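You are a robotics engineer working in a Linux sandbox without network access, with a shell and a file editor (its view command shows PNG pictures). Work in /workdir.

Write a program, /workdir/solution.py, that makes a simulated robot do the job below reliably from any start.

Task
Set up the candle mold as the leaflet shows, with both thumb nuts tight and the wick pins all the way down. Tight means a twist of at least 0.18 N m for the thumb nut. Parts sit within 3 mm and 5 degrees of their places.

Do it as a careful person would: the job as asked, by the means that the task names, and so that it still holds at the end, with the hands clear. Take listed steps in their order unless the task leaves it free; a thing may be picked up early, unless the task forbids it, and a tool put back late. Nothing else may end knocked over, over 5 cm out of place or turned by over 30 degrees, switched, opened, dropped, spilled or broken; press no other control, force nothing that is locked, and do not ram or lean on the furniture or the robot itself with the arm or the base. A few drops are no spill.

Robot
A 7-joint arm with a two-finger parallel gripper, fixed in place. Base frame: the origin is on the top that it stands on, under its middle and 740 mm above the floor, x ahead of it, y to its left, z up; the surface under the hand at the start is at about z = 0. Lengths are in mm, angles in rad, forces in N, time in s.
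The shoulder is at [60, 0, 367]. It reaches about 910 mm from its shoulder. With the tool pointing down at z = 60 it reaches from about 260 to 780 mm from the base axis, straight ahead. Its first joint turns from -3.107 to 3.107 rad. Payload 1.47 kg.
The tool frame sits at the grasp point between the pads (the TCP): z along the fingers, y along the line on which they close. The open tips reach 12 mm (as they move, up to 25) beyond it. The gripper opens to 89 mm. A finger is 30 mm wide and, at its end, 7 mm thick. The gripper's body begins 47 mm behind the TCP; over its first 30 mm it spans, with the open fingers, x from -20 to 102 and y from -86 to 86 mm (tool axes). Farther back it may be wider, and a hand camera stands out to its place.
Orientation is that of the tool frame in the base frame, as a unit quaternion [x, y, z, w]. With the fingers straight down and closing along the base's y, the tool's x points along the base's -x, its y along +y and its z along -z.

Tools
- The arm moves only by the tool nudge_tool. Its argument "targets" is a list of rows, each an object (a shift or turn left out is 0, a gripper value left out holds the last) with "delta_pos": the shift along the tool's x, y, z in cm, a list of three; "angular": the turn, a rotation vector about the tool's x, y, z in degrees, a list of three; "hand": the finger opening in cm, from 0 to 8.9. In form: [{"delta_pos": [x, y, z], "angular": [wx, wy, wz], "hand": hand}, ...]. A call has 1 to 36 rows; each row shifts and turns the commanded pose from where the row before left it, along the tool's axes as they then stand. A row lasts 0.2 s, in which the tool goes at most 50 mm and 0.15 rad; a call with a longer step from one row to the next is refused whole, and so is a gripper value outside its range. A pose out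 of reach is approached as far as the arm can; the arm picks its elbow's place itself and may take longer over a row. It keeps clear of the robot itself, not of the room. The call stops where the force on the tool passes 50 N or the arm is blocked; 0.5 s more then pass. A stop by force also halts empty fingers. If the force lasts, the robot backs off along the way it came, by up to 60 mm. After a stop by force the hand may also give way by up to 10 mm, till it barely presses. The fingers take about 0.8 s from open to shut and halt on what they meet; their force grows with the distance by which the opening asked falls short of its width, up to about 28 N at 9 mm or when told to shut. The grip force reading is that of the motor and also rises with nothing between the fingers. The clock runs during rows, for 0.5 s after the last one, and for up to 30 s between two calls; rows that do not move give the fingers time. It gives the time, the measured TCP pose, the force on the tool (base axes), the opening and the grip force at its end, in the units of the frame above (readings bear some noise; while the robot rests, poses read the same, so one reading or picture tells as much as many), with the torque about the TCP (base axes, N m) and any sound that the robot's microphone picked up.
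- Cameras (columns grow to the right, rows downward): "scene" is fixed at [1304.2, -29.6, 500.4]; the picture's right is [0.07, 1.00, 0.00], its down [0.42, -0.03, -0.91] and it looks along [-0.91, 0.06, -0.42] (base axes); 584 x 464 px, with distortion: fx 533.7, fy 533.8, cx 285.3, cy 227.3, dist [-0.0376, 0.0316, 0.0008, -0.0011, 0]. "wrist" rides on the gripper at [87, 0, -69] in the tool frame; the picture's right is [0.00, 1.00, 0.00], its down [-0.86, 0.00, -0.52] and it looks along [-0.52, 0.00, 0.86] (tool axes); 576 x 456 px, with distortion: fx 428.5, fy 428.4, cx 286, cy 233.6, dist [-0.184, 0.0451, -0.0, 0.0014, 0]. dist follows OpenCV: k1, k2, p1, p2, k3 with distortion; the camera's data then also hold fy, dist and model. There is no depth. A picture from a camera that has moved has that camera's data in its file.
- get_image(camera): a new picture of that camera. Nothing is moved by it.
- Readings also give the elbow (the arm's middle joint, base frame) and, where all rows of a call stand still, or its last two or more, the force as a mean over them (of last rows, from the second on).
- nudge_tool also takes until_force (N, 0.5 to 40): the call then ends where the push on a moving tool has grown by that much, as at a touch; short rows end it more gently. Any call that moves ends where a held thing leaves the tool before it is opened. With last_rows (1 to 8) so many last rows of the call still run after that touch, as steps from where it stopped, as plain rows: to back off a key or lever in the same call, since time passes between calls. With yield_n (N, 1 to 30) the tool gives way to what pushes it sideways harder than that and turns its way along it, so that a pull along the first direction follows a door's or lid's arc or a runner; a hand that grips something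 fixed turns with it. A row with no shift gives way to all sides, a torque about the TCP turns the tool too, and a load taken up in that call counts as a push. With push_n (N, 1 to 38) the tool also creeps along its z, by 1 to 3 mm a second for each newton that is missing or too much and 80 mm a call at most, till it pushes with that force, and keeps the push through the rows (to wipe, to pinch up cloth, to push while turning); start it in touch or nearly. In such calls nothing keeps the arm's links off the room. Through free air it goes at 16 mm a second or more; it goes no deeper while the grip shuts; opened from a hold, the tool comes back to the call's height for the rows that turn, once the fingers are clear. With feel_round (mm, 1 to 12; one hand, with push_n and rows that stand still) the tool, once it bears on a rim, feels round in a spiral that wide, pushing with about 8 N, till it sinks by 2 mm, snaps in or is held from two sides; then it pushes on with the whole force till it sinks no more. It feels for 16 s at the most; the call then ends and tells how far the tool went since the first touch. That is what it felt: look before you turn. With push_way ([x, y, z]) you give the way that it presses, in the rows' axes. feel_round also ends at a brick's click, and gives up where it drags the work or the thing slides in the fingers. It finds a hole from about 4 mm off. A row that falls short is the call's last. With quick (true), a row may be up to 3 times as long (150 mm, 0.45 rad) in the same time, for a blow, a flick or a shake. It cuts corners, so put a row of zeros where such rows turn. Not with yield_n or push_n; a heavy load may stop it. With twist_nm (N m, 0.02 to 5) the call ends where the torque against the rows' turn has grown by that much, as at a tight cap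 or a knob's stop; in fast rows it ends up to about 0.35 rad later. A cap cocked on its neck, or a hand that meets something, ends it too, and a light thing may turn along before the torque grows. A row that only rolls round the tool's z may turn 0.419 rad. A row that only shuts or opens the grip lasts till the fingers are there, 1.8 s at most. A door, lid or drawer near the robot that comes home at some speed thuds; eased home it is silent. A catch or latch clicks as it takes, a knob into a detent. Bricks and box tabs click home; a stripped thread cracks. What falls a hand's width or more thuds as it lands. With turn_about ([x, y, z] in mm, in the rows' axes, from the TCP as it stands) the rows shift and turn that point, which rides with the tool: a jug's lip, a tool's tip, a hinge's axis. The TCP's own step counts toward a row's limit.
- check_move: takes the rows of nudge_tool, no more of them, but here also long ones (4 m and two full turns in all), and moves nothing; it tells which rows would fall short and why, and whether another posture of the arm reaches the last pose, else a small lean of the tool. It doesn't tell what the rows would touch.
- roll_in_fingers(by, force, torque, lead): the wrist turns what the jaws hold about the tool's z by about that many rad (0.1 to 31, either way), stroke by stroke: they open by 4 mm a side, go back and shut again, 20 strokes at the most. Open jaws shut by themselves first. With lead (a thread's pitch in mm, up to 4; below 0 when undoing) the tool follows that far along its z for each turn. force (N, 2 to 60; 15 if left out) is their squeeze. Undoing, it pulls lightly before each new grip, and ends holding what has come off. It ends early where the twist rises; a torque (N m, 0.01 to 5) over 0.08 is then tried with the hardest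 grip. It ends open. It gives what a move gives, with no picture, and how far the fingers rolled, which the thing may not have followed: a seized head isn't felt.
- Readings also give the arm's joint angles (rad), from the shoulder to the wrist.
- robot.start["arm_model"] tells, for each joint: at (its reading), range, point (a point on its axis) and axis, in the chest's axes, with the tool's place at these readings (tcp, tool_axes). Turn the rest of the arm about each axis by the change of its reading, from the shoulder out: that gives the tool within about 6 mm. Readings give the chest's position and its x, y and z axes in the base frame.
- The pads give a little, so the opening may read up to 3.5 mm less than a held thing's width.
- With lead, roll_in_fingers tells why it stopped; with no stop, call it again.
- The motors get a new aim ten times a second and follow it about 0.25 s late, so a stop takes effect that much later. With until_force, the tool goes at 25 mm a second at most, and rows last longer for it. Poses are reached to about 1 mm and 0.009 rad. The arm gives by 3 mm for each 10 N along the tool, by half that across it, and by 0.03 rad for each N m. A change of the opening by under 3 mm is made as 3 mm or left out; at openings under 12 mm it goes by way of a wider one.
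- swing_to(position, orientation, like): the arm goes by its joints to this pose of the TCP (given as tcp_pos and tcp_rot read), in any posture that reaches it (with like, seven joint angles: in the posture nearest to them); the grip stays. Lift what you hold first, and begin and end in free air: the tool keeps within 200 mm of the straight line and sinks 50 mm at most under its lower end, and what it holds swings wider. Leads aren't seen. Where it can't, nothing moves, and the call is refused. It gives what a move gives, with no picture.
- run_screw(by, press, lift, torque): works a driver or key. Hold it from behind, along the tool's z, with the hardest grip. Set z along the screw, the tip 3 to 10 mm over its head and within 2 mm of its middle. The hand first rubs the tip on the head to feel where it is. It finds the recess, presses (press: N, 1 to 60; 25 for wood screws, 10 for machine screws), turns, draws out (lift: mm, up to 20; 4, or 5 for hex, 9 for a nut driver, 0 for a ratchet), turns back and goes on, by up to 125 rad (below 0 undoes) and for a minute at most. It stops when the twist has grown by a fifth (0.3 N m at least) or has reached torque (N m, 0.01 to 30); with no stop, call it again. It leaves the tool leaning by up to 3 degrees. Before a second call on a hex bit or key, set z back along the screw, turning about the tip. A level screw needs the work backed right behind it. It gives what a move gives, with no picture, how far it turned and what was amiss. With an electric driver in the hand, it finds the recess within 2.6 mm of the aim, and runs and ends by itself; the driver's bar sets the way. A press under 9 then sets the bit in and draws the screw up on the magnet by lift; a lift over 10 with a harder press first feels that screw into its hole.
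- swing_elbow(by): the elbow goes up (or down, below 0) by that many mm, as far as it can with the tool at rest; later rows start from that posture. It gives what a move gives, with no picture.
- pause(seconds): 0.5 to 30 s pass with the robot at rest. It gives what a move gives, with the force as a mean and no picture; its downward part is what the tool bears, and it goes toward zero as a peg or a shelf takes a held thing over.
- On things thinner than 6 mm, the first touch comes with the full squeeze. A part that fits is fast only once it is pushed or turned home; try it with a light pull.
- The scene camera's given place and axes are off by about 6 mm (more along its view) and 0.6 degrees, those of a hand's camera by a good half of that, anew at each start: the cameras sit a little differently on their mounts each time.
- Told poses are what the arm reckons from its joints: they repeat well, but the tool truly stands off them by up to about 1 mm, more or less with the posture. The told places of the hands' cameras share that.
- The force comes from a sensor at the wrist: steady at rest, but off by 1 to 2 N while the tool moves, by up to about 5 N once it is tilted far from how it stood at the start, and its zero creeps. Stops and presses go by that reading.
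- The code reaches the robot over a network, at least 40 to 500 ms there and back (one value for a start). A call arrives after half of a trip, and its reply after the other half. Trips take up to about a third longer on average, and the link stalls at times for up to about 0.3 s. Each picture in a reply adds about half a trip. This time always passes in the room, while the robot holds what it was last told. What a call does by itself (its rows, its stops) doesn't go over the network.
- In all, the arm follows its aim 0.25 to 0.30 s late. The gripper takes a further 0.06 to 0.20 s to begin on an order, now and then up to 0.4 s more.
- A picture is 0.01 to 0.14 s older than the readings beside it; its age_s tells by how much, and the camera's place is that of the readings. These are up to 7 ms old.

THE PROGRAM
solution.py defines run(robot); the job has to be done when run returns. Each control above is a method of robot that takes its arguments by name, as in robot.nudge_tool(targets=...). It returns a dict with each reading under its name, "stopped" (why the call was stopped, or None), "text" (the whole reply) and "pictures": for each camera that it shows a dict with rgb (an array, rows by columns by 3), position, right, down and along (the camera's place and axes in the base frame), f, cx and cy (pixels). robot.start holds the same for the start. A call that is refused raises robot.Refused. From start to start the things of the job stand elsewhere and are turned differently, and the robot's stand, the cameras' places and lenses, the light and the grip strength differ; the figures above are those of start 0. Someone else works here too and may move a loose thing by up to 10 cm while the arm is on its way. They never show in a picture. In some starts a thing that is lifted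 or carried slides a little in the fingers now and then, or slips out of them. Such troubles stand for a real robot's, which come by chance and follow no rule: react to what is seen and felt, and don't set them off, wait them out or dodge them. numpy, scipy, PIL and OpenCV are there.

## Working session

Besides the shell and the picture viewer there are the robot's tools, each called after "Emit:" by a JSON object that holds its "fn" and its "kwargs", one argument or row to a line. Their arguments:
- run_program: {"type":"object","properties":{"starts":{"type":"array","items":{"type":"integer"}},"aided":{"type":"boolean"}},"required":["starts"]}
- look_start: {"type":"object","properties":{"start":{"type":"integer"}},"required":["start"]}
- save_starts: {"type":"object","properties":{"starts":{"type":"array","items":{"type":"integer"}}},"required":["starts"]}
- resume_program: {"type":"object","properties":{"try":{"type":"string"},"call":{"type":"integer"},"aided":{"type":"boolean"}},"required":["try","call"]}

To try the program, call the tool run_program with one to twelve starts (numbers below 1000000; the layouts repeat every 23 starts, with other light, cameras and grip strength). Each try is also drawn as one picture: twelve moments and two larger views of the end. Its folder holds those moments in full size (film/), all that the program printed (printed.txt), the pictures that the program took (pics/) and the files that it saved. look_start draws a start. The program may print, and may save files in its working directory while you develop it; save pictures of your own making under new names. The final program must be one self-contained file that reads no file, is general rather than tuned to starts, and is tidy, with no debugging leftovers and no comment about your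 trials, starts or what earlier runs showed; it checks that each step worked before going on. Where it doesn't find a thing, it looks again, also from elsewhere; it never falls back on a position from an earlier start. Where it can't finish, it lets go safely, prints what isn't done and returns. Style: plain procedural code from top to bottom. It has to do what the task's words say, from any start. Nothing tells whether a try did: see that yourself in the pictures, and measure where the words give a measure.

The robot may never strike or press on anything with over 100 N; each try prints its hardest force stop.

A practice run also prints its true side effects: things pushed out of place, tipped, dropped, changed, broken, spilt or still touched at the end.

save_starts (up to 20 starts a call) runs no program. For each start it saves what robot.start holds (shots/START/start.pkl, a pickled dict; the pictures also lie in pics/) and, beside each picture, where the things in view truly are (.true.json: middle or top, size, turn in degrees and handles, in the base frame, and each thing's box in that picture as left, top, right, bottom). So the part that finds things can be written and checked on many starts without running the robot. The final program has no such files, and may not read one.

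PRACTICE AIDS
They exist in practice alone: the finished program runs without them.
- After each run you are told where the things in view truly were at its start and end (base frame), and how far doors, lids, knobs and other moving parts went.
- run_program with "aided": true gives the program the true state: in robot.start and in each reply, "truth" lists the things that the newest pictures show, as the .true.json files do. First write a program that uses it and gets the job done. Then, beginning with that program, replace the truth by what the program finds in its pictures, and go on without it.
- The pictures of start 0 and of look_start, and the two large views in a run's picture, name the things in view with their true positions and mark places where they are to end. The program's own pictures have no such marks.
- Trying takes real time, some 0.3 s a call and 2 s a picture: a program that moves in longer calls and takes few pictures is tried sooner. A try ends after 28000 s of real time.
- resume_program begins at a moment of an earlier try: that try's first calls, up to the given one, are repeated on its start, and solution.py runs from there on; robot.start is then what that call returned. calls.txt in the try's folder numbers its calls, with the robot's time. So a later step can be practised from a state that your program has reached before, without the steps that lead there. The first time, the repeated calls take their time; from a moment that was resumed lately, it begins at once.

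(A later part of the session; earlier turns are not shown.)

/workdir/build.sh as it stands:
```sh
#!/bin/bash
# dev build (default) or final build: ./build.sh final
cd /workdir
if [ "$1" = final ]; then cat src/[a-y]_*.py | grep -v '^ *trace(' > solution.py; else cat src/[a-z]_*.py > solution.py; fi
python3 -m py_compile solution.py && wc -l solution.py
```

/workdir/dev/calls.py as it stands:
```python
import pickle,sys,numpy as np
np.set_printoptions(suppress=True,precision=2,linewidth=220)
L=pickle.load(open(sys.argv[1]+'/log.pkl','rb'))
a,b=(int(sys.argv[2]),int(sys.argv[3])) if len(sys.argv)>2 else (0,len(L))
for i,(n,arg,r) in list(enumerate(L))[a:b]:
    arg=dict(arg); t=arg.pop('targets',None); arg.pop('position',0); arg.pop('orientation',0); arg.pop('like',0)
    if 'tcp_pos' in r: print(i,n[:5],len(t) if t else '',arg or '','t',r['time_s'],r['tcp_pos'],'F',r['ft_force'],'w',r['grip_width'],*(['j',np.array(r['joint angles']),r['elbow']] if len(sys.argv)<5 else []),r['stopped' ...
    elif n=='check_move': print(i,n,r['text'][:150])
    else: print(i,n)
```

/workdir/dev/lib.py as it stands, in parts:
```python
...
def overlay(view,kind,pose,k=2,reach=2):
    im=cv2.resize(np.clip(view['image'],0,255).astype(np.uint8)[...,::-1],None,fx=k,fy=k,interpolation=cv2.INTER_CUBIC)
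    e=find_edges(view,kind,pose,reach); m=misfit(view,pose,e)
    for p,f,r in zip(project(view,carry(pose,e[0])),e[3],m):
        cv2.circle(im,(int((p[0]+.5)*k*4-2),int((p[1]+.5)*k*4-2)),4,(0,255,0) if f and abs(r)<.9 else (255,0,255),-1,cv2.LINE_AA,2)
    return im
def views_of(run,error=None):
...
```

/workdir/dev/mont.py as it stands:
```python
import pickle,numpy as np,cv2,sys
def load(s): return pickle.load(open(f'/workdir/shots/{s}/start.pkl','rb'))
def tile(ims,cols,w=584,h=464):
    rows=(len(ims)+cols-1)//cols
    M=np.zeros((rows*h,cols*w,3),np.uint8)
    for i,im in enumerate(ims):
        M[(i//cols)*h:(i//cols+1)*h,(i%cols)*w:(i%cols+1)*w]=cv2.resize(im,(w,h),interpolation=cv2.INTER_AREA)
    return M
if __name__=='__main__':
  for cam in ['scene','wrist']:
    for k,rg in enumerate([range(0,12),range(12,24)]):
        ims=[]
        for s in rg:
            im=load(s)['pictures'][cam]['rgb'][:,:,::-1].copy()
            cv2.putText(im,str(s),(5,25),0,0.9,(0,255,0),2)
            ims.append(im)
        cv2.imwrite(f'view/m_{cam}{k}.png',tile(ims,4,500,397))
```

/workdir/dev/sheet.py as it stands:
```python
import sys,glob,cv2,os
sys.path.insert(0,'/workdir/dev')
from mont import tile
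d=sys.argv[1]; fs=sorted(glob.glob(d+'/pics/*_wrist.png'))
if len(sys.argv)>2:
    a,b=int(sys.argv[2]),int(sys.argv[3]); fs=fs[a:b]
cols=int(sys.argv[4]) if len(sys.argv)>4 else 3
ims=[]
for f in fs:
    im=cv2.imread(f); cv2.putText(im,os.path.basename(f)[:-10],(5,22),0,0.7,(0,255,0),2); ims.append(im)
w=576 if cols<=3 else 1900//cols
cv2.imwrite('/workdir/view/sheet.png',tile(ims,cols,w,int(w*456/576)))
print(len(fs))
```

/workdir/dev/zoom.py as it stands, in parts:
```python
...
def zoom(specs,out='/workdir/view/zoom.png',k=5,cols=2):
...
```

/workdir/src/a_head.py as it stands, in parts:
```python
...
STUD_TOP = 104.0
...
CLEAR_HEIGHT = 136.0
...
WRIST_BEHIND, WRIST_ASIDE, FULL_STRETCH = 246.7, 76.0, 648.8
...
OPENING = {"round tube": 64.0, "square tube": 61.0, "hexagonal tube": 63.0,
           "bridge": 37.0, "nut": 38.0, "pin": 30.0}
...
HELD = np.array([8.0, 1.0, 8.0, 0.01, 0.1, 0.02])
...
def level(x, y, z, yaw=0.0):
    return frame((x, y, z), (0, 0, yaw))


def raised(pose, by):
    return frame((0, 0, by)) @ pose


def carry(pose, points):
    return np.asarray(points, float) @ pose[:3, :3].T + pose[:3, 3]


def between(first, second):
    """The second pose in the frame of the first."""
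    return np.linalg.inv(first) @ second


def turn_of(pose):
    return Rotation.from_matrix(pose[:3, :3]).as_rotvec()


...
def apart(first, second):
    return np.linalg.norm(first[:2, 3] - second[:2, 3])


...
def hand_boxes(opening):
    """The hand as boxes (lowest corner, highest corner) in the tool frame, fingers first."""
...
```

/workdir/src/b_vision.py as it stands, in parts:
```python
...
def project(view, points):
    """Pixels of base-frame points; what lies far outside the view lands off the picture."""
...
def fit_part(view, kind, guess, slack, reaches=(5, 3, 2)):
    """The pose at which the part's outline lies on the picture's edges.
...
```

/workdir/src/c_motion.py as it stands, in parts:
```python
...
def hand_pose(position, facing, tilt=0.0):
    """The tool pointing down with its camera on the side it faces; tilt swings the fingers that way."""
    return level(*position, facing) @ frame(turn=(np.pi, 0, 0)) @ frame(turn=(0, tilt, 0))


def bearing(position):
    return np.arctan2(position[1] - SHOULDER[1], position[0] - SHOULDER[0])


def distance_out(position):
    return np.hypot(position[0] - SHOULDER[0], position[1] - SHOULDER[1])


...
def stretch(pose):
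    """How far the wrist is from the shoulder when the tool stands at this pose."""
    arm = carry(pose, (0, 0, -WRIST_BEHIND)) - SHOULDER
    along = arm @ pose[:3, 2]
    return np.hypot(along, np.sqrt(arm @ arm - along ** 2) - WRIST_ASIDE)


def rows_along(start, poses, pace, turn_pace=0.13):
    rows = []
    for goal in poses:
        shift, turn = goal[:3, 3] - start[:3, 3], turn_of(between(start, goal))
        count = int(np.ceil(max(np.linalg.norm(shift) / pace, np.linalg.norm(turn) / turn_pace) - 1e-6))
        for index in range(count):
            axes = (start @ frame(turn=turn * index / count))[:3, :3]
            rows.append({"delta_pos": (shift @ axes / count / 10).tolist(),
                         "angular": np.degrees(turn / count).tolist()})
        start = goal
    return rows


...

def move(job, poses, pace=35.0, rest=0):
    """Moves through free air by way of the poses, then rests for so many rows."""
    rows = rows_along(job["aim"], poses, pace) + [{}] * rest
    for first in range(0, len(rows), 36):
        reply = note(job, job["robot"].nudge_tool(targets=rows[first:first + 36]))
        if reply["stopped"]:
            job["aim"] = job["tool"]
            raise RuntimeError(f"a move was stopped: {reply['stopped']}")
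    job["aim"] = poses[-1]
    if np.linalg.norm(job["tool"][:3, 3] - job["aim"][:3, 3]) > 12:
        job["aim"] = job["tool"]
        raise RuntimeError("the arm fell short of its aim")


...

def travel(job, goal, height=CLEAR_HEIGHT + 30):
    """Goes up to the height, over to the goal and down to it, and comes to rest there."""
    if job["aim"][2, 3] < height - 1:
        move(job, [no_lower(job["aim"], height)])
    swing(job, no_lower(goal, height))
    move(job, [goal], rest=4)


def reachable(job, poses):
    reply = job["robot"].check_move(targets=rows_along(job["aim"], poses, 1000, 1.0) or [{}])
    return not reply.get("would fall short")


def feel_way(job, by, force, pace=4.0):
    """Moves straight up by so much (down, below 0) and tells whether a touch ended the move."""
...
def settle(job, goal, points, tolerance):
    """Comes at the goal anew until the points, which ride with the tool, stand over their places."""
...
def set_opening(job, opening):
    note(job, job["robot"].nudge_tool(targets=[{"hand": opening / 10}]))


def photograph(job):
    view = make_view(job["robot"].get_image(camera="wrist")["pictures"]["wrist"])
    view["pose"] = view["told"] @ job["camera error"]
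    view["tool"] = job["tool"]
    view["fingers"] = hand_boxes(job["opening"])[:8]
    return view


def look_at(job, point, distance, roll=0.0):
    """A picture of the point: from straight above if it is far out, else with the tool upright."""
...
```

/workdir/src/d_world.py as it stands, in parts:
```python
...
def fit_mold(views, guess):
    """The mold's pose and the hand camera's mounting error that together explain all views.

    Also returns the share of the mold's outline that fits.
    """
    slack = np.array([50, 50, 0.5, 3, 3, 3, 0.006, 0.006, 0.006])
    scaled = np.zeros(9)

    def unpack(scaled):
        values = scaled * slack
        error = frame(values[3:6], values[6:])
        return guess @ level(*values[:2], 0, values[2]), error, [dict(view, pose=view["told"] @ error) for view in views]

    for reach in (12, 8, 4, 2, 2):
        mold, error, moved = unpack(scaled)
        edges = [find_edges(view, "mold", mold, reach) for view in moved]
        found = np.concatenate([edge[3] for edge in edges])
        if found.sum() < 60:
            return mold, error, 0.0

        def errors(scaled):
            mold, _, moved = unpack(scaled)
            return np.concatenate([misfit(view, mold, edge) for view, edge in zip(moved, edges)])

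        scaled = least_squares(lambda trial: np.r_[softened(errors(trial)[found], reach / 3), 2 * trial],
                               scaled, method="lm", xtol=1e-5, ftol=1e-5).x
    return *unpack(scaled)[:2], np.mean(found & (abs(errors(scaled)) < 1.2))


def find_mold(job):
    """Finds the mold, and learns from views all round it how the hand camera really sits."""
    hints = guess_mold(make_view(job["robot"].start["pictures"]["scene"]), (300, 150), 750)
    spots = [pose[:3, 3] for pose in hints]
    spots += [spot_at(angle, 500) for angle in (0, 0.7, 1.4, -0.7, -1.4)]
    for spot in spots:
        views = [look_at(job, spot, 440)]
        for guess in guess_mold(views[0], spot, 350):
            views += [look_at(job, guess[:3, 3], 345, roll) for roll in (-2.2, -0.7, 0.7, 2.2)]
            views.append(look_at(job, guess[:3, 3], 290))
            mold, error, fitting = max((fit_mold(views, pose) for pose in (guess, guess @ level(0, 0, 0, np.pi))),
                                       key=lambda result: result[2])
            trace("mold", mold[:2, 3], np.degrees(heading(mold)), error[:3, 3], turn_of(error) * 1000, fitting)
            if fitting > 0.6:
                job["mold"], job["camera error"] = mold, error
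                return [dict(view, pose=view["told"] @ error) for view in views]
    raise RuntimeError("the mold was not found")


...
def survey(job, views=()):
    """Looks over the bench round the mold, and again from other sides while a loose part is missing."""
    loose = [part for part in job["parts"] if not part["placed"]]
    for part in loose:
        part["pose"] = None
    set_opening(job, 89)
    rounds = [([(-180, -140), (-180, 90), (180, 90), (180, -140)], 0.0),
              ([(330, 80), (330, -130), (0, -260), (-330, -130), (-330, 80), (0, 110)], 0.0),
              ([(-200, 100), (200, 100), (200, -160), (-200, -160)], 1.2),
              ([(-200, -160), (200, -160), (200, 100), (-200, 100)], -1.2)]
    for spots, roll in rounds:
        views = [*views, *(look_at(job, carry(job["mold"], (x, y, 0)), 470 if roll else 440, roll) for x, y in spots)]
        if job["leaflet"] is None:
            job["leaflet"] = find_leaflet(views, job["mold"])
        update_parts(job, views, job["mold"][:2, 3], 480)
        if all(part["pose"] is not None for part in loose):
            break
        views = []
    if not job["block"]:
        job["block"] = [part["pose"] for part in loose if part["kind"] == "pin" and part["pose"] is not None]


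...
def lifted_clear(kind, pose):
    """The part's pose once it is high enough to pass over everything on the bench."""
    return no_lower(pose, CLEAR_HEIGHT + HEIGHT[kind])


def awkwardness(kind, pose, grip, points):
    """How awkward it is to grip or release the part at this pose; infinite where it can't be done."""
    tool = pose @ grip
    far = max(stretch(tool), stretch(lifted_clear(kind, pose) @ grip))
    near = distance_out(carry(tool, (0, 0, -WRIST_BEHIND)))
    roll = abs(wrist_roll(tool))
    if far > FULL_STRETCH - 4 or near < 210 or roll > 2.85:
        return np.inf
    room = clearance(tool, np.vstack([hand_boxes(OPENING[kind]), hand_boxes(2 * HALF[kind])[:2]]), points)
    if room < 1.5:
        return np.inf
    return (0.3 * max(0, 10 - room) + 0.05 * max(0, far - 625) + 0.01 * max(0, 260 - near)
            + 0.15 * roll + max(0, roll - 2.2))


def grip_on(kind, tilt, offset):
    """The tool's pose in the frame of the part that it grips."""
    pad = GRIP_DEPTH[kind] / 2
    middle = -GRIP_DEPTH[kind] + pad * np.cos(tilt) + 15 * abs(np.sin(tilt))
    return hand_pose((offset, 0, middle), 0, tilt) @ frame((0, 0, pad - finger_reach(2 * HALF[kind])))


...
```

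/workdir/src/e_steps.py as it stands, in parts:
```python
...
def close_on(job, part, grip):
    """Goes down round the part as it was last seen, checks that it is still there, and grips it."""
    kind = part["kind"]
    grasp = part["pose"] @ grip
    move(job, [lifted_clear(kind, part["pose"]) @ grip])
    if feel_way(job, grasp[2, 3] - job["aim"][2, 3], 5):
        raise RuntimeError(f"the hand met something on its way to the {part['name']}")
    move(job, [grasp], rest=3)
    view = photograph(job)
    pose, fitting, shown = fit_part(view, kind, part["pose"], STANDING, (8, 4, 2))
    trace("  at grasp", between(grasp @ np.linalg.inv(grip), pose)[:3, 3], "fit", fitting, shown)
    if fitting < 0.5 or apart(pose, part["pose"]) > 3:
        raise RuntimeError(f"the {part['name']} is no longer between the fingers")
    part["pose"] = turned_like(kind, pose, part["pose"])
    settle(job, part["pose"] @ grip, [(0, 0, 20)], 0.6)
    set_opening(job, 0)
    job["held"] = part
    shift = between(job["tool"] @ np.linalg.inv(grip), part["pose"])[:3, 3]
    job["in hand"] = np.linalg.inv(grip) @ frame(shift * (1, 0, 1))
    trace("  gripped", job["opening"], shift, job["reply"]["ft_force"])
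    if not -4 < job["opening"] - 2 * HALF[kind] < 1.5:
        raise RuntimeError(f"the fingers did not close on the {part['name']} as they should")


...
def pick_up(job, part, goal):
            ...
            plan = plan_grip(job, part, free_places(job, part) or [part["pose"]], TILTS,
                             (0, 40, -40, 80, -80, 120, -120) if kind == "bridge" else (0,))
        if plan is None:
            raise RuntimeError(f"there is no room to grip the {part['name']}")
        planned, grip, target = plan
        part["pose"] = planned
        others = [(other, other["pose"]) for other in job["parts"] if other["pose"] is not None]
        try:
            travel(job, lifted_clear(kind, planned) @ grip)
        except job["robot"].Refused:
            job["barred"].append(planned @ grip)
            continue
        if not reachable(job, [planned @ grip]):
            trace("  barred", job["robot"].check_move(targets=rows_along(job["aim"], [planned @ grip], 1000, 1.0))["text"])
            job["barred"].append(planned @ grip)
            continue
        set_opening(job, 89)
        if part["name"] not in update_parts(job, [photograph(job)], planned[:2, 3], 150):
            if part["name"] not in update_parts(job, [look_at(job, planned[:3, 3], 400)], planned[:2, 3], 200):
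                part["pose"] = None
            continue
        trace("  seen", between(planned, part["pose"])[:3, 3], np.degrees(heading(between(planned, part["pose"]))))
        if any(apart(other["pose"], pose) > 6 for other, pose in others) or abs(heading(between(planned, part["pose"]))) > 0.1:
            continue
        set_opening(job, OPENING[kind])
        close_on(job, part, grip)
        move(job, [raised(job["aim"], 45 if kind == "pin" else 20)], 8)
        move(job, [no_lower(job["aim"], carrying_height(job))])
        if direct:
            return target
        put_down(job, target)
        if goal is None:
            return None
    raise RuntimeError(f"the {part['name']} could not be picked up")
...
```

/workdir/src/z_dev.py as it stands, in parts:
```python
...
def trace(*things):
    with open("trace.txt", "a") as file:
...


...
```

Emit:
{"fn": "run_program", "kwargs": {
  "starts": [23],
  "aided": true
}}

```text
start 23: the program crashed; ended at 176 s after 93 calls; force stops 0; side effects: none; picture: runs/012_start23/film.png
truly, at the start (base frame, mm): round mold tube middle [322.0, -67.0, 33.0], turned -163.0 degrees; square mold tube middle [425.0, 230.0, 33.0], turned 89.0 degrees; hexagonal mold tube middle [233.0, 160.0, 33.0], turned 136.0 degrees; wick bridge middle [531.0, -124.0, 7.0], turned 142.0 degrees; wick pin middle [697.0, 134.0, 59.0], turned 0.0 degrees; wick pin middle [749.0, 133.0, 59.0], turned 0.0 degrees; wick pin middle [802.0, 134.0, 59.0], turned 0.0 degrees; thumb nut middle [764.0, -38.0, 8.0], turned 48.0 degrees; thumb nut middle [623.0, 46.0, 8.0], turned -53.0 degrees; leaflet middle [414.0, 398.0, 133.0], turned 7.0 degrees
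truly, at the end (base frame, mm): round mold tube middle [378.0, 93.0, 49.0], turned -133.0 degrees; square mold tube middle [450.0, 93.0, 49.0], turned 90.0 degrees; hexagonal mold tube middle [233.0, 160.0, 33.0], turned 136.0 degrees; wick bridge middle [531.0, -124.0, 7.0], turned 142.0 degrees; wick pin middle [697.0, 134.0, 59.0], turned 0.0 degrees; wick pin middle [749.0, 133.0, 59.0], turned 0.0 degrees; wick pin middle [802.0, 134.0, 59.0], turned 0.0 degrees; thumb nut middle [764.0, -38.0, 8.0], turned 48.0 degrees; thumb nut middle [623.0, 46.0, 8.0], turned -53.0 degrees; leaflet middle [414.0, 398.0, 133.0], turned 7.0 degrees; milk pan middle [-50.0, 365.0, 49.0], turned 160.0 degrees
cpu 24 calls 93 pictures 19
Traceback (most recent call last):
  File "solution.py", line 1156, in run
    _run(_Spy(robot))
    ~~~~^^^^^^^^^^^^^
  File "solution.py", line 1116, in run
    seat_tube(job, tube)
    ~~~~~~~~~^^^^^^^^^^^
  File "solution.py", line 1028, in seat_tube
    goal = pick_up(job, part, tube_place(job, part["kind"]))
  File "solution.py", line 925, in pick_up
    close_on(job, part, grip)
    ~~~~~~~~^^^^^^^^^^^^^^^^^
  File "solution.py", line 862, in close_on
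    raise RuntimeError(f"the hand met something on its way to the {part['name']}")
RuntimeError: the hand met something on its way to the hexagonal tube
```

```bash
cd /workdir; sed -i '/trace(job\["reply"\]\["joint angles"\])/d' src/c_motion.py; grep -v '^\[[0-9]*\] \[' runs/012_start23/trace.txt | cut -c1-330
```

```text
[21] mold [450.4   91.91] -0.18 [-2.81 -2.11 -1.98] [-5.9 -5.3 -0.1] 0.98
[34]   found square tube [425.61 229.04] -1.61
[34]   found first nut [623.5  43.9] -0.00
[34]   found round tube [322.07 -67.63] 0.00
[34]   found hexagonal tube [232.38 158.67] 15.51
[34]   found second nut [764.19 -38.63] 7.51
[34]   found bridge [ 531.37 -124.86] 142.13
[34]   found first pin [803.73 133.07] -26.07
[34]   found second pin [749.6 132. ] -22.23
[34]   found third pin [697.4  132.94] 22.73
[34]   plan bridge tilt 0 offset 0 cost 2.14 rolls 0.40 0.23
[34]   plan round tube tilt 0 offset 0 cost 0.00 rolls 0.01 0.02
[39]   seen [ 0.08 -0.19  0.  ] -0.00
[44]   at grasp [ 0.23 -0.22  0.01] fit 0.98 0.71
[47]   gripped 49.30 [ 0.13 -0.1  -0.17] [-0.3, -0.2, 1.3]
[52]   in hand [-0.07 -1.24  0.47] [ 1.24  3.89 -2.11] px 5.54 fit 0.94 0.63
[55]   entry 0 0 -5.02 [-0.2, -0.3, -0.2]
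[56]   seat 0.28 [-0.6, 0.0, 1.1]
[60]   confirm round tube [ 0.1  -0.59  0.  ] 0.04 fit 1.00 1.00
[60]   plan square tube tilt 0 offset 0 cost 0.12 rolls 0.59 0.23
[65]   seen [-0.84 -0.56  0.  ] -0.05
[70]   at grasp [0.33 0.1  0.01] fit 0.97 0.67
[72]   gripped 46.90 [ 0.31 -0.5   0.37] [-0.1, 0.0, 0.3]
[77]   in hand [ 0.06 -1.75 -0.23] [-2.47 -6.56 -0.99] px 7.41 fit 0.89 0.58
[80]   entry 0 0 -4.62 [0.2, -0.2, -0.4]
[81]   seat 0.08 [-0.4, -0.2, 1.3]
[85]   confirm square tube [-0.36  0.05 -0.  ] -0.08 fit 1.00 1.00
[85]   plan hexagonal tube tilt 0 offset 0 cost 0.36 rolls 0.47 0.20
[90]   seen [ 0.24 -0.47  0.  ] -0.04
```

```bash
cd /workdir; python3 dev/calls.py runs/012_start23 34 95 short | cut -c1-220; python3 dev/sheet.py runs/012_start23 11 20 5
```

```text
34 swing   t 76.5 [321.5, -67.2, 191.2] F [-0.4, 0.2, 0.5] w 88.9 
35 nudge 4  t 78.1 [321.8, -67.4, 191.4] F [-0.1, -0.1, 0.2] w 88.9 
36 check_move every row is in reach
37 nudge 1  t 79.3 [321.8, -67.4, 191.5] F [-0.5, 0.0, 0.4] w 88.9 
38 get_image
39 nudge 1  t 81.4 [321.8, -67.4, 191.4] F [-0.5, -0.1, 0.2] w 64.0 
40 nudge 1  t 82.4 [321.8, -67.4, 191.4] F [-0.3, -0.1, 0.4] w 64.0 
41 nudge 34 {'until_force': 5} t 89.9 [322.0, -67.7, 55.7] F [-0.6, -0.1, 0.2] w 64.0 
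42 nudge 3  t 91.3 [321.8, -67.8, 55.9] F [-0.5, -0.4, 0.2] w 64.0 
43 get_image
44 nudge 6  t 93.7 [321.5, -68.0, 55.4] F [-0.5, 0.0, 0.4] w 64.0 
45 nudge 6  t 95.6 [322.1, -68.0, 55.7] F [-0.1, -0.3, 0.3] w 64.0 
46 nudge 1  t 97.6 [322.2, -68.0, 55.8] F [-0.3, -0.2, 1.3] w 49.3 
47 nudge 3  t 98.9 [322.2, -68.2, 76.2] F [-0.7, -0.1, -0.5] w 49.3 
48 nudge 4  t 100.7 [322.1, -67.8, 191.7] F [-0.1, 0.0, -0.5] w 49.3 
49 swing   t 102.9 [378.5, 92.1, 191.4] F [-0.3, 0.0, -0.6] w 49.3 
50 nudge 7  t 105.1 [378.2, 91.7, 112.9] F [-0.3, 0.0, -0.1] w 49.3 
51 get_image
52 nudge 3  t 106.8 [377.8, 93.7, 90.2] F [-0.2, -0.2, -0.1] w 49.3 
53 nudge 6  t 108.8 [377.4, 93.2, 89.9] F [-0.4, 0.1, -0.2] w 49.3 
54 nudge 10 {'until_force': 5} t 111.5 [377.9, 92.9, 79.5] F [-0.2, -0.3, -0.2] w 49.3 
55 nudge 7 {'until_force': 8} t 113.8 [378.7, 93.3, 71.6] F [-0.6, 0.0, 1.1] w 49.3 stopped in row 7: the force on the tool changed by as much as was asked; the commanded pose now lies on the row's line, as far along as 
56 nudge 1  t 115.2 [377.8, 93.6, 71.5] F [-0.4, -0.2, 0.6] w 63.7 
57 nudge 4  t 116.8 [377.7, 93.2, 104.6] F [-0.1, 0.2, 0.4] w 63.7 
58 nudge 6  t 118.8 [377.9, 93.7, 166.0] F [-0.2, -0.2, 0.1] w 63.7 
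59 get_image
60 swing   t 121.0 [425.7, 229.7, 191.9] F [-0.5, -0.2, 0.7] w 63.7 
61 nudge 4  t 122.5 [425.7, 229.2, 191.9] F [-0.3, 0.0, 0.7] w 63.7 
62 check_move every row is in reach
63 nudge 1  t 124.1 [425.7, 229.2, 191.9] F [-0.1, -0.1, 0.5] w 88.5 
64 get_image
65 nudge 1  t 126.4 [425.7, 229.2, 191.9] F [0.0, -0.1, 0.5] w 60.5 
66 nudge 1  t 127.4 [424.3, 228.1, 191.5] F [-0.1, 0.3, 0.7] w 60.5 
67 nudge 34 {'until_force': 5} t 135.0 [424.6, 228.2, 56.1] F [0.1, 0.2, 0.2] w 60.5 
68 nudge 3  t 136.3 [424.6, 228.2, 56.3] F [0.0, 0.2, 0.3] w 60.5 
69 get_image
70 nudge 6  t 138.7 [424.8, 229.0, 55.6] F [-0.1, 0.4, 0.3] w 60.5 
71 nudge 1  t 140.6 [424.8, 229.1, 55.7] F [-0.1, 0.0, 0.3] w 46.9 
72 nudge 3  t 141.9 [425.4, 228.3, 76.0] F [-0.1, 0.1, -0.6] w 46.9 
73 nudge 4  t 143.5 [424.7, 227.9, 191.9] F [0.1, 0.2, -1.0] w 46.9 
74 swing   t 144.8 [450.2, 91.1, 191.9] F [-0.6, -0.2, -0.8] w 46.9 
75 nudge 7  t 146.9 [450.2, 91.9, 112.6] F [0.1, -0.1, -0.4] w 46.9 
76 get_image
77 nudge 3  t 148.7 [450.6, 93.9, 90.3] F [0.0, 0.0, -0.3] w 46.9 
78 nudge 6  t 150.6 [449.6, 93.6, 89.8] F [-0.3, 0.3, -0.4] w 46.9 
79 nudge 10 {'until_force': 5} t 153.4 [450.5, 93.3, 80.5] F [0.2, -0.2, -0.4] w 46.9 
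80 nudge 7 {'until_force': 8} t 155.7 [450.3, 93.4, 72.0] F [-0.4, -0.2, 1.3] w 46.9 stopped in row 7: the force on the tool changed by as much as was asked; the commanded pose now lies on the row's line, as far along as
81 nudge 1  t 157.0 [450.3, 93.4, 71.9] F [0.0, -0.1, 0.4] w 61.2 
82 nudge 4  t 158.6 [449.2, 93.4, 104.8] F [0.1, -0.2, 0.0] w 61.2 
83 nudge 6  t 160.5 [449.9, 93.8, 165.7] F [0.0, 0.2, 0.2] w 61.2 
84 get_image
85 swing   t 162.9 [231.9, 158.8, 191.6] F [-0.3, -0.1, 0.4] w 61.2 
86 nudge 4  t 164.4 [232.2, 159.1, 191.9] F [-0.3, 0.2, 0.4] w 61.2 
87 check_move every row is in reach
88 nudge 1  t 166.0 [232.2, 159.1, 191.9] F [0.0, 0.2, 0.3] w 88.9 
89 get_image
90 nudge 1  t 168.2 [232.2, 159.1, 191.8] F [0.1, -0.2, 0.4] w 62.6 
91 nudge 1  t 169.3 [232.5, 158.4, 191.9] F [0.1, 0.5, 0.6] w 62.6 
92 nudge 34 {'until_force': 5} t 175.6 [232.7, 158.5, 87.0] F [-0.2, 0.2, 0.0] w 62.6 stopped in row 28: the arm was blocked (arm near the robot's body); the commanded pose is now the measured one
9
```

View /workdir/view/sheet.png

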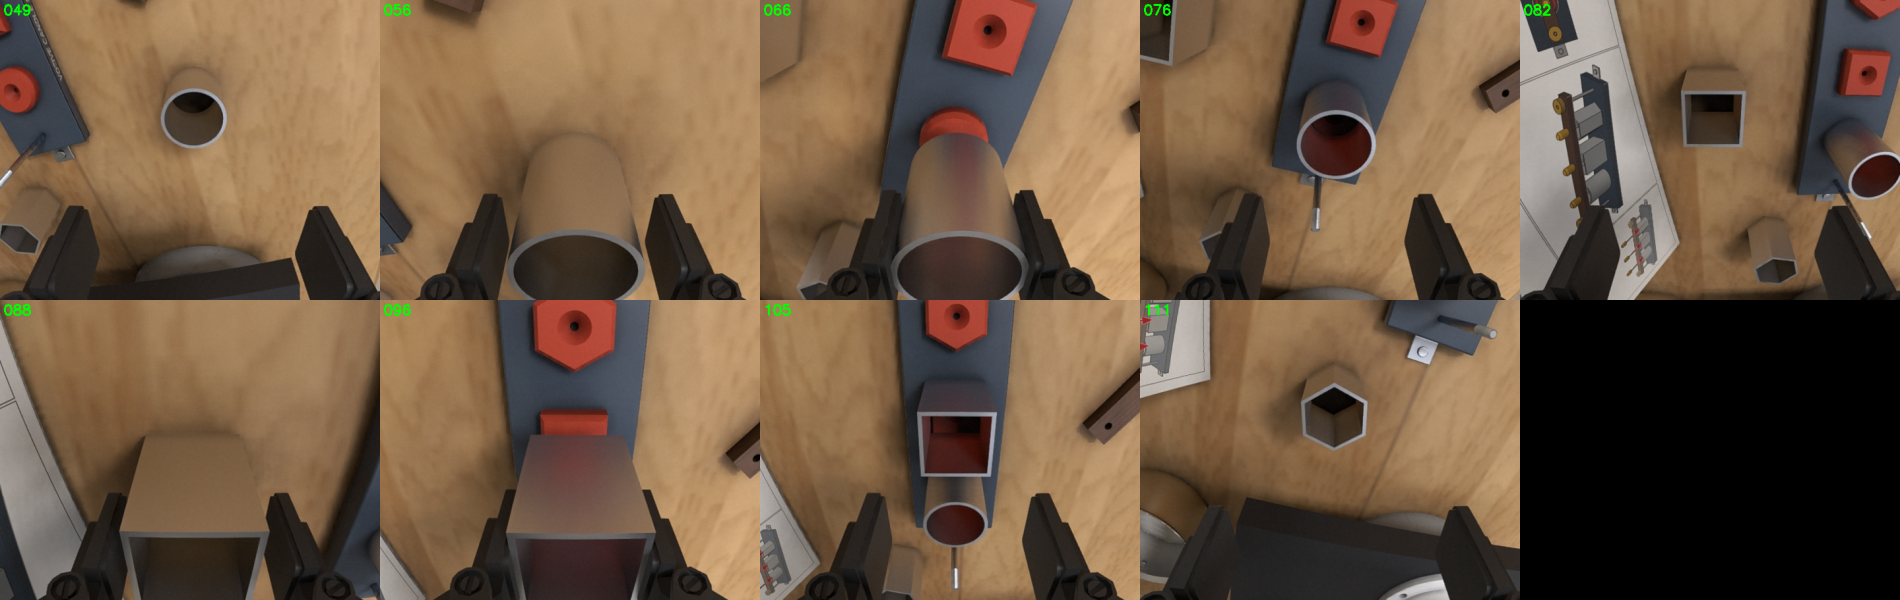

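```bash
cd /workdir; python3 dev/calls.py runs/012_start23 85 95 | cut -c1-250 | sed -n '1p;8p'; grep -n "^[0-9]* " runs/009_start0/calls.txt | head -3; grep -E "^go .*p \[23[0-9]" runs/009_start0/printed.txt | cut -c1-260; python3 - <<'EOF'
import pickle
L=pickle.load(open('/workdir/runs/012_start23/log.pkl','rb'))
print(L[92][2]['text'][:700]); print(L[55][2]['text'][:900])
EOF
```

```text
85 swing   t 162.9 [231.9, 158.8, 191.6] F [-0.3, -0.1, 0.4] w 61.2 j [ 0.17 -0.78  0.71  3.    0.63  0.89  0.03] [-120.9, 3.1, 603.1] 
92 nudge 34 {'until_force': 5} t 175.6 [232.7, 158.5, 87.0] F [-0.2, 0.2, 0.0] w 62.6 j [ 0.12 -0.07  0.74  3.06  0.35  0.14  0.24] [74.2, 37.1, 661.9] stopped in row 28: the arm was blocked (arm near the robot's body); the commanded pose is now the 
1:1 3.5 s swing_to
2:2 6.2 s nudge_tool
3:3 8.3 s nudge_tool
go t 36.2 p [233.3, 160.8, 55.6] q [0.927, -0.376, 0.001, -0.002] F [-0.2, -0.2, 0.2] T [0.03, -0.02, 0.0] w 75.1 g 0.1 j [0.581, 0.185, -0.079, 2.967, -0.867, -0.019, 2.142] stop None []
time_s: 175.6
tcp_pos: [232.7, 158.5, 87.0]
tcp_rot: [0.991, 0.133, 0.001, -0.002]
ft_force: [-0.2, 0.2, 0.0]
ft_torque: [-0.03, -0.04, 0.01]
grip_width: 62.6
gripper_force: 0.1
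joint angles: [0.12, -0.07, 0.738, 3.058, 0.354, 0.141, 0.239]
elbow: [74.2, 37.1, 661.9]
joints allow a turn about the tool's z of: [0.0, -3.491]
chest position: [0.2, 0.0, 366.9]
chest axes: [[1.0, 0.0, 0.0], [0.0, 1.0, 0.0], [0.0, 0.0, 1.0]]
stops so far: 1
stopped in row 28: the arm was blocked (arm near the robot's body); the commanded pose is now the measured one
time_s: 113.8
tcp_pos: [378.7, 93.3, 71.6]
tcp_rot: [0.992, 0.13, 0.003, 0.001]
ft_force: [-0.6, 0.0, 1.1]
ft_torque: [0.01, -0.03, 0.02]
grip_width: 49.3
gripper_force: 27.0
joint angles: [0.276, 0.225, 0.005, 2.733, -0.026, 0.178, 0.047]
elbow: [172.0, 32.0, 641.0]
joints allow a turn about the tool's z of: [3.84, -4.014]
chest position: [0.2, 0.0, 366.9]
chest axes: [[1.0, 0.0, 0.0], [0.0, 1.0, 0.0], [0.0, 0.0, 1.0]]
stopped in row 7: the force on the tool changed by as much as was asked; the commanded pose now lies on the row's line, as far along as the tool got
```

View /workdir/runs/012_start23/film.png

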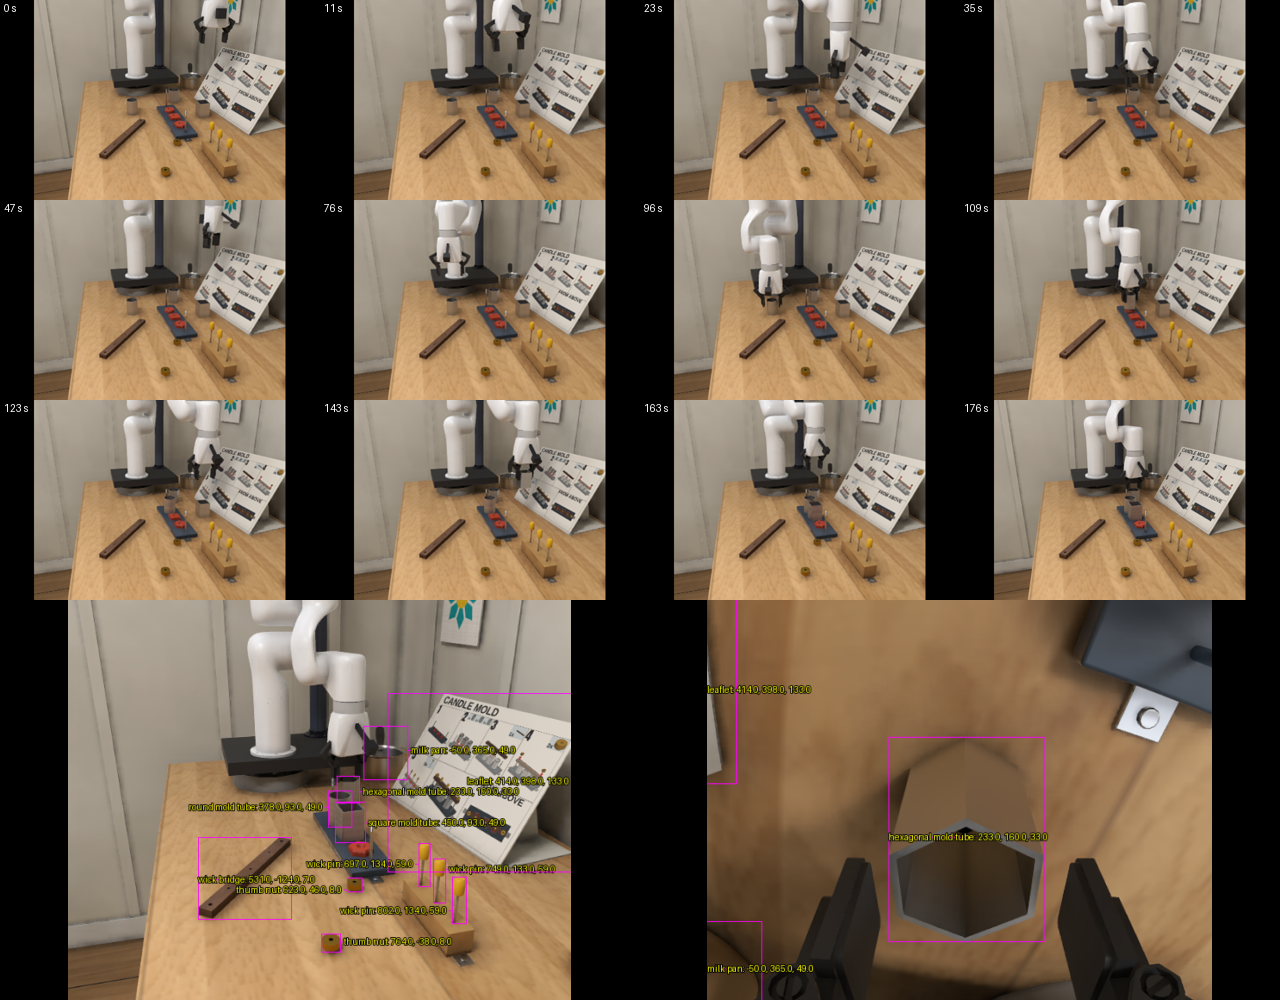

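```bash
cd /workdir; python3 - <<'EOF'
s=open('src/d_world.py').read()
s=s.replace("for reach in (12, 8, 4, 2, 2):","for reach in (32, 24, 12, 6, 3, 2):")
s=s.replace('''            views += [look_at(job, guess[:3, 3], 345, roll) for roll in (-2.2, -0.7, 0.7, 2.2)]
            views.append(look_at(job, guess[:3, 3], 290))
''','''            middle = raised(guess, STUD_TOP + 16)[:3, 3]
            poses = [hand_pose(middle, bearing(middle) - roll) for roll in (-2.35, -0.8, 0.8, 2.35)]
            travel(job, poses[0])
            views.append(photograph(job))
            for pose in poses[1:]:
                move(job, [pose], rest=4)
                views.append(photograph(job))
''')
s=s.replace('''    far = max(stretch(tool), stretch(lifted_clear(kind, pose) @ grip))
    near = distance_out(carry(tool, (0, 0, -WRIST_BEHIND)))
''','''    stretches = [stretch(step @ grip) for step in np.linspace(pose, lifted_clear(kind, pose), 4)]
    near, far = min(stretches), max(stretches)
''').replace("near < 210","near < 172").replace("0.01 * max(0, 260 - near)","0.03 * max(0, 230 - near)")
open('src/d_world.py','w').write(s)
s=open('src/c_motion.py').read()
s=s.replace('''def rows_along(start, poses, pace, turn_pace=0.13):''','''def rows_along(start, poses, pace):''')
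s=s.replace('''        count = int(''','''        turn_pace = 0.36 if np.linalg.norm(turn[:2]) < 1e-6 and np.linalg.norm(shift) < 1e-6 else 0.13
        count = int(''')
s=s.replace('''def reachable(job, poses):
    reply = job["robot"].check_move(targets=rows_along(job["aim"], poses, 1000, 1.0) or [{}])
''','''def reachable(job, goal):
    reply = job["robot"].check_move(targets=rows_along(job["aim"], [goal], 6)[:36] or [{}])
    trace("  check", reply["text"][:150])
''')
open('src/c_motion.py','w').write(s)
s=open('src/e_steps.py').read()
s=s.replace('''        if not reachable(job, [planned @ grip]):
            trace("  barred", job["robot"].check_move(targets=rows_along(job["aim"], [planned @ grip], 1000, 1.0))["text"])
''','''        if not reachable(job, planned @ grip):
''')
s=s.replace('''    move(job, [lifted_clear(kind, part["pose"]) @ grip])
    if feel_way(job, grasp[2, 3] - job["aim"][2, 3], 5):
''','''    move(job, [lifted_clear(kind, part["pose"]) @ grip], opening=OPENING[kind])
    if feel_way(job, grasp[2, 3] - job["aim"][2, 3], 5):
        if "blocked" in job["reply"]["stopped"]:
            job["barred"].append(grasp)
''').replace('''        set_opening(job, OPENING[kind])
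        close_on''','''        close_on''').replace('''        set_opening(job, 89)
        if part["name"] not in''','''        if part["name"] not in''').replace("travel(job, lifted_clear(kind, planned) @ grip)","travel(job, lifted_clear(kind, planned) @ grip, opening=89)")
s=s.replace('''    move(job, [grasp], rest=3)
    view = photograph''','''    move(job, [grasp], rest=1)
    view = photograph''').replace('''    settle(job, part["pose"] @ grip, [(0, 0, 20)], 0.6)
''','''    if apart(job["tool"], part["pose"] @ grip) > 1.0:
        move(job, [part["pose"] @ grip], rest=1)
''')
open('src/e_steps.py','w').write(s)
s=open('src/c_motion.py').read()
s=s.replace('''def move(job, poses, pace=35.0, rest=0):
    """Moves through free air by way of the poses, then rests for so many rows."""
    rows = rows_along(job["aim"], poses, pace) + [{}] * rest
''','''def move(job, poses, pace=35.0, rest=0, opening=None):
    """Moves through free air by way of the poses, then rests for so many rows."""
    rows = rows_along(job["aim"], poses, pace) + [{}] * rest
    if opening is not None:
        rows.insert(0, {"hand": opening / 10})
''').replace("def travel(job, goal, height=CLEAR_HEIGHT + 30):","def travel(job, goal, height=CLEAR_HEIGHT + 30, opening=None):").replace('''    move(job, [goal], rest=4)


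def reachable''','''    move(job, [goal], rest=3, opening=opening)


def reachable''')
open('src/c_motion.py','w').write(s)
EOF
./build.sh
```

```text
1167 solution.py
```

Emit:
{"fn": "run_program", "kwargs": {
  "starts": [23,10],
  "aided": true
}}

```text
start 23: the program crashed; ended at 241 s after 130 calls; force stops 0; side effects: none; picture: runs/013_start23/film.png
truly, at the start (base frame, mm): round mold tube middle [322.0, -67.0, 33.0], turned -163.0 degrees; square mold tube middle [425.0, 230.0, 33.0], turned 89.0 degrees; hexagonal mold tube middle [233.0, 160.0, 33.0], turned 136.0 degrees; wick bridge middle [531.0, -124.0, 7.0], turned 142.0 degrees; wick pin middle [697.0, 134.0, 59.0], turned 0.0 degrees; wick pin middle [749.0, 133.0, 59.0], turned 0.0 degrees; wick pin middle [802.0, 134.0, 59.0], turned 0.0 degrees; thumb nut middle [764.0, -38.0, 8.0], turned 48.0 degrees; thumb nut middle [623.0, 46.0, 8.0], turned -53.0 degrees; leaflet middle [414.0, 398.0, 133.0], turned 7.0 degrees
truly, at the end (base frame, mm): round mold tube middle [378.0, 93.0, 49.0], turned -132.0 degrees; square mold tube middle [450.0, 93.0, 49.0], turned 90.0 degrees; hexagonal mold tube middle [522.0, 93.0, 49.0], turned 120.0 degrees; wick bridge middle [451.0, 92.0, 89.0], turned 180.0 degrees; wick pin middle [697.0, 134.0, 59.0], turned 0.0 degrees; wick pin middle [749.0, 133.0, 59.0], turned 0.0 degrees; wick pin middle [802.0, 134.0, 59.0], turned 0.0 degrees; thumb nut middle [764.0, -38.0, 8.0], turned 48.0 degrees; thumb nut middle [682.0, 91.0, 8.0], turned -41.0 degrees; leaflet middle [414.0, 398.0, 133.0], turned 7.0 degrees
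cpu 22 calls 130 pictures 27
Traceback (most recent call last):
  File "solution.py", line 1164, in run
    _run(_Spy(robot))
    ~~~~^^^^^^^^^^^^^
  File "solution.py", line 1127, in run
    start_nut(job, nut, x)
    ~~~~~~~~~^^^^^^^^^^^^^
  File "solution.py", line 1053, in start_nut
    goal = pick_up(job, part, goal)
  File "solution.py", line 935, in pick_up
    move(job, [no_lower(job["aim"], carrying_height(job))])
    ~~~~^^^^^^^^^^^^^^^^^^^^^^^^^^^^^^^^^^^^^^^^^^^^^^^^^^^
  File "solution.py", line 566, in move
    raise RuntimeError(f"a move was stopped: {reply['stopped']}")
RuntimeError: a move was stopped: stopped in row 4: the held thing left the tool; the commanded pose is now the measured one

start 10: the program crashed; ended at 78 s after 37 calls; force stops 0; side effects: none; picture: runs/013_start10/film.png
truly, at the start (base frame, mm): round mold tube middle [336.0, 309.0, 33.0], turned 135.0 degrees; square mold tube middle [104.0, 342.0, 33.0], turned -59.0 degrees; hexagonal mold tube middle [214.0, 316.0, 33.0], turned 70.0 degrees; wick bridge middle [303.0, -30.0, 7.0], turned -161.0 degrees; wick pin middle [597.0, 234.0, 59.0], turned 0.0 degrees; wick pin middle [649.0, 233.0, 59.0], turned 0.0 degrees; wick pin middle [702.0, 234.0, 59.0], turned 0.0 degrees; thumb nut middle [717.0, 82.0, 8.0], turned 179.0 degrees; thumb nut middle [426.0, 287.0, 8.0], turned 59.0 degrees
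truly, at the end (base frame, mm): round mold tube middle [336.0, 309.0, 33.0], turned 135.0 degrees; square mold tube middle [104.0, 342.0, 33.0], turned -59.0 degrees; hexagonal mold tube middle [214.0, 316.0, 33.0], turned 70.0 degrees; wick bridge middle [303.0, -30.0, 7.0], turned -161.0 degrees; wick pin middle [597.0, 234.0, 59.0], turned 0.0 degrees; wick pin middle [649.0, 233.0, 59.0], turned 0.0 degrees; wick pin middle [702.0, 234.0, 59.0], turned 0.0 degrees; thumb nut middle [717.0, 82.0, 8.0], turned 179.0 degrees; thumb nut middle [426.0, 287.0, 8.0], turned 59.0 degrees; leaflet middle [431.0, 481.0, 133.0], turned 5.0 degrees
cpu 21 calls 37 pictures 11
Traceback (most recent call last):
  File "solution.py", line 1164, in run
    _run(_Spy(robot))
    ~~~~^^^^^^^^^^^^^
  File "solution.py", line 1124, in run
    seat_tube(job, tube)
    ~~~~~~~~~^^^^^^^^^^^
  File "solution.py", line 1036, in seat_tube
    goal = pick_up(job, part, tube_place(job, part["kind"]))
  File "solution.py", line 933, in pick_up
    close_on(job, part, grip)
    ~~~~~~~~^^^^^^^^^^^^^^^^^
  File "solution.py", line 878, in close_on
    raise RuntimeError(f"the {part['name']} is no longer between the fingers")
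RuntimeError: the round tube is no longer between the fingers
```

```bash
cd /workdir; for s in 23 10; do grep -v -E 'found|in reach' runs/013_start$s/trace.txt | cut -c1-330; done
```

```text
[15] mold [450.32  92.09] -0.03 [-2.97 -1.57 -2.32] [-4.47 -5.36 -2.53] 0.98
[29]   plan bridge tilt 0 offset 0 cost 2.14 rolls 0.40 0.23
[29]   plan round tube tilt 0 offset 0 cost 1.03 rolls 0.01 0.02
[29]   plan round tube tilt -0.15 offset 0 cost 0.45 rolls 0.01 0.02
[33]   seen [-0.37 -0.37  0.  ] -0.00
[37]   at grasp [-0.51 -0.04  0.02] fit 0.66 0.77
[38]   gripped 49.30 [-0.04 -0.17  1.23] [-0.1, -0.4, 0.8]
[43]   in hand [-4.04 -0.27 -6.13] [ -2.97 194.18  -1.39] px 14.99 fit 0.04 0.75
[46]   entry 0 0 -4.68 [-0.2, -0.5, -0.2]
[47]   seat 6.72 [-0.4, 0.0, 0.7]
[51]   confirm round tube [-0.34 -0.79  0.  ] 0.08 fit 1.00 1.00
[51]   plan square tube tilt 0 offset 0 cost 0.12 rolls 0.59 0.23
[55]   seen [-0.35  0.09  0.  ] -0.01
[59]   at grasp [-0.43  0.03  0.01] fit 0.64 0.68
[60]   gripped 46.90 [-0.16 -0.09 -0.43] [-0.3, 0.2, 0.8]
[65]   in hand [ 0.63 -1.26  0.97] [-0.44 -9.82 -0.59] px 5.71 fit 0.86 0.59
[68]   entry 0 0 -5.02 [-0.1, 0.3, -0.6]
[69]   seat 0.78 [-0.2, 0.4, 0.3]
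[73]   confirm square tube [-0.7  -0.34  0.  ] -0.16 fit 1.00 1.00
[73]   plan hexagonal tube tilt -0.15 offset 0 cost 1.65 rolls 0.47 0.20
[73]   plan hexagonal tube tilt -0.30 offset 0 cost 1.00 rolls 0.47 0.20
[77]   seen [-0.2  -0.19  0.  ] 0.07
[81]   at grasp [-1.27 -0.66  0.02] fit 0.61 1.00
[83]   gripped 48.60 [-0.93 -0.31 -0.99] [0.0, 0.4, 0.8]
[88]   in hand [ 1.77 -1.39  0.61] [ 1.72  3.07 -3.2 ] px 5.69 fit 0.94 0.91
[91]   entry 0 0 -5.36 [-0.5, 0.0, -0.6]
[92]   seat 0.64 [-0.1, -0.1, 1.5]
[96]   confirm hexagonal tube [-0.33 -0.31  0.  ] -0.09 fit 1.00 1.00
[96]   plan bridge tilt 0 offset 0 cost 2.14 rolls 0.40 0.23
[100]   seen [-0.24 -0.56  0.  ] -0.02
[104]   at grasp [-0.35 -0.09  0.01] fit 0.72 0.46
[105]   gripped 25.90 [-0.5   0.01 -0.24] [0.0, 0.1, 1.0]
[110]   in hand [ 4.14 -0.8   5.19] [ -1.25 -96.82   8.7 ] px 4.89 fit 0.48 0.41
[114]   entry 0 0 -4.79 [0.3, 0.4, 0.0]
[115]   seat -0.29 [-2.0, 0.1, 8.7]
[119]   confirm bridge [ 0.27 -0.83  0.01] -0.12 fit 0.93 0.78
[119]   plan first nut tilt 0 offset 0 cost 3.13 rolls 0.72 0.07
[123]   seen [-0.26  0.07 -0.  ] 0.00
[127]   at grasp [-0.46 -0.13  0.  ] fit 0.76 1.00
[128]   gripped 24.80 [-0.32 -0.39 -0.28] [0.2, 0.3, 0.8]
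[15] mold [351.18 193.73] 0.27 [-2.18 -0.96  1.05] [-0.27  7.29 -8.82] 0.96
[29]   plan bridge tilt -0.15 offset 0 cost 3.31 rolls -0.44 0.58
[29]   plan round tube tilt 0 offset 0 cost 0.43 rolls 0.06 -0.07
[33]   seen [-0.59 -1.35  0.  ] -0.00
[37]   at grasp [-0.94 -1.04  0.01] fit 0.45 0.67
```

```bash
cd /workdir; cat > dev/t6.py <<'EOF'
exec(open('/workdir/dev/lib.py').read())
V={v['call']:v for v in views_of('runs/013_start23')}; print(list(V))
W={v['call']:v for v in views_of('runs/013_start10')}
ims=[]
def show(v,kind,g,slack,reaches):
    p,f,sh=fit_part(v,kind,g,slack,reaches); print(v['call'],kind,between(g,p)[:3,3],turn_of(between(g,p))*1000,'in tool',between(v['tool'],p)[:3,3],f)
    im=overlay(v,kind,p,2)
    for a,b in hand_boxes(v['opening'])[:2]:
        pts=np.array([[15,min(a[1],b[1],key=abs),z] for z in (b[2],b[2]-30)]); q=np.int32(project(v,carry(v['tool'],pts))*2); cv2.line(im,tuple(q[0].tolist()),tuple(q[1].tolist()),(0,255,255),1)
    ims.append(im[312:912,226:926])
Z=np.array([30,30,3,1e-4,1e-4,.5])
show(W[36],'round tube',level(336,309,66),Z,(8,4,2))
show(V[36],'round tube',level(322,-67,66),Z,(8,4,2))
v=V[42]; show(v,'round tube',v['tool']@np.linalg.inv(grip_on('round tube',-.15,0)),HELD,(24,12,6,3,2))
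v=V[64]; show(v,'square tube',v['tool']@np.linalg.inv(grip_on('square tube',0,0)),HELD,(12,6,3,2))
v=V[109]; show(v,'bridge',v['tool']@np.linalg.inv(grip_on('bridge',0,0)),HELD,(12,6,3,2))
show(V[126],'nut',level(623,45,15),Z,(8,4,2))
cv2.imwrite('view/zoom.png',tile(ims,3,630,540))
EOF
python3 dev/t6.py; python3 dev/calls.py runs/013_start23 123 131 s | cut -c1-150;  python3 dev/calls.py runs/013_start23 36 44 s | cut -c1-150
```

```text
[5, 8, 10, 12, 14, 19, 22, 25, 28, 32, 36, 42, 50, 54, 58, 64, 72, 76, 80, 87, 95, 99, 103, 109, 118, 122, 126]
36 round tube [1.24 0.95 1.18] [ 0.01 -0.   12.19] in tool [  0.32   1.27 -11.48] 0.8945147679324894
36 round tube [ 0.41 -0.91  0.64] [ 0.02 -0.    2.66] in tool [ -1.47   0.1  -10.13] 1.0
42 round tube [ 1.02 -1.27 -4.71] [-0.29  7.8  -3.67] in tool [-0.45  1.27 -3.66] 0.9635761589403974
64 square tube [ 0.47 -1.26  0.54] [-0.46 -9.82 -0.59] in tool [  0.47   1.26 -10.48] 0.855595667870036
109 bridge [ 3.62 -0.8   4.94] [ -1.27 -97.04   8.76] in tool [3.62 0.8  8.42] 0.4791666666666667
126 nut [-0.14 -0.25  0.21] [  0.     0.   -39.16] in tool [-0.08  0.25 12.29] 0.77
123 nudge 2  t 227.9 [623.4, 44.7, 163.4] F [0.0, 0.2, 0.1] w 37.4 
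124 nudge 34 {'until_force': 5} t 235.5 [623.2, 44.9, 27.3] F [-0.1, 0.2, 0.6] w 37.4 
125 nudge 1  t 236.4 [623.1, 44.9, 27.5] F [0.0, 0.1, 0.4] w 37.4 
126 get_image
127 nudge 1  t 238.2 [623.2, 45.0, 27.6] F [0.2, 0.3, 0.8] w 24.8 
128 nudge 3  t 239.6 [623.2, 44.6, 47.6] F [-0.4, 0.0, -0.2] w 24.8 
129 nudge 4  t 241.3 [622.8, 45.0, 164.0] F [0.0, 0.3, 0.3] w 0.0 stopped in row 4: the held thing left the tool; the commanded pose is now the measur
36 get_image
37 nudge 1  t 80.7 [322.5, -67.8, 56.4] F [-0.1, -0.4, 0.8] w 49.3 
38 nudge 3  t 82.1 [322.1, -67.8, 75.7] F [-0.7, -0.3, -0.1] w 49.3 
39 nudge 4  t 83.6 [322.4, -68.0, 191.5] F [-0.2, -0.5, -0.1] w 49.3 
40 swing   t 85.4 [379.5, 92.8, 192.8] F [0.1, 0.0, 0.1] w 49.3 
41 nudge 6  t 87.3 [378.9, 92.2, 113.6] F [-0.3, -0.3, -0.1] w 49.3 
42 get_image
43 nudge 3  t 89.1 [379.2, 92.3, 90.7] F [-0.3, -0.2, -0.2] w 49.3 
```

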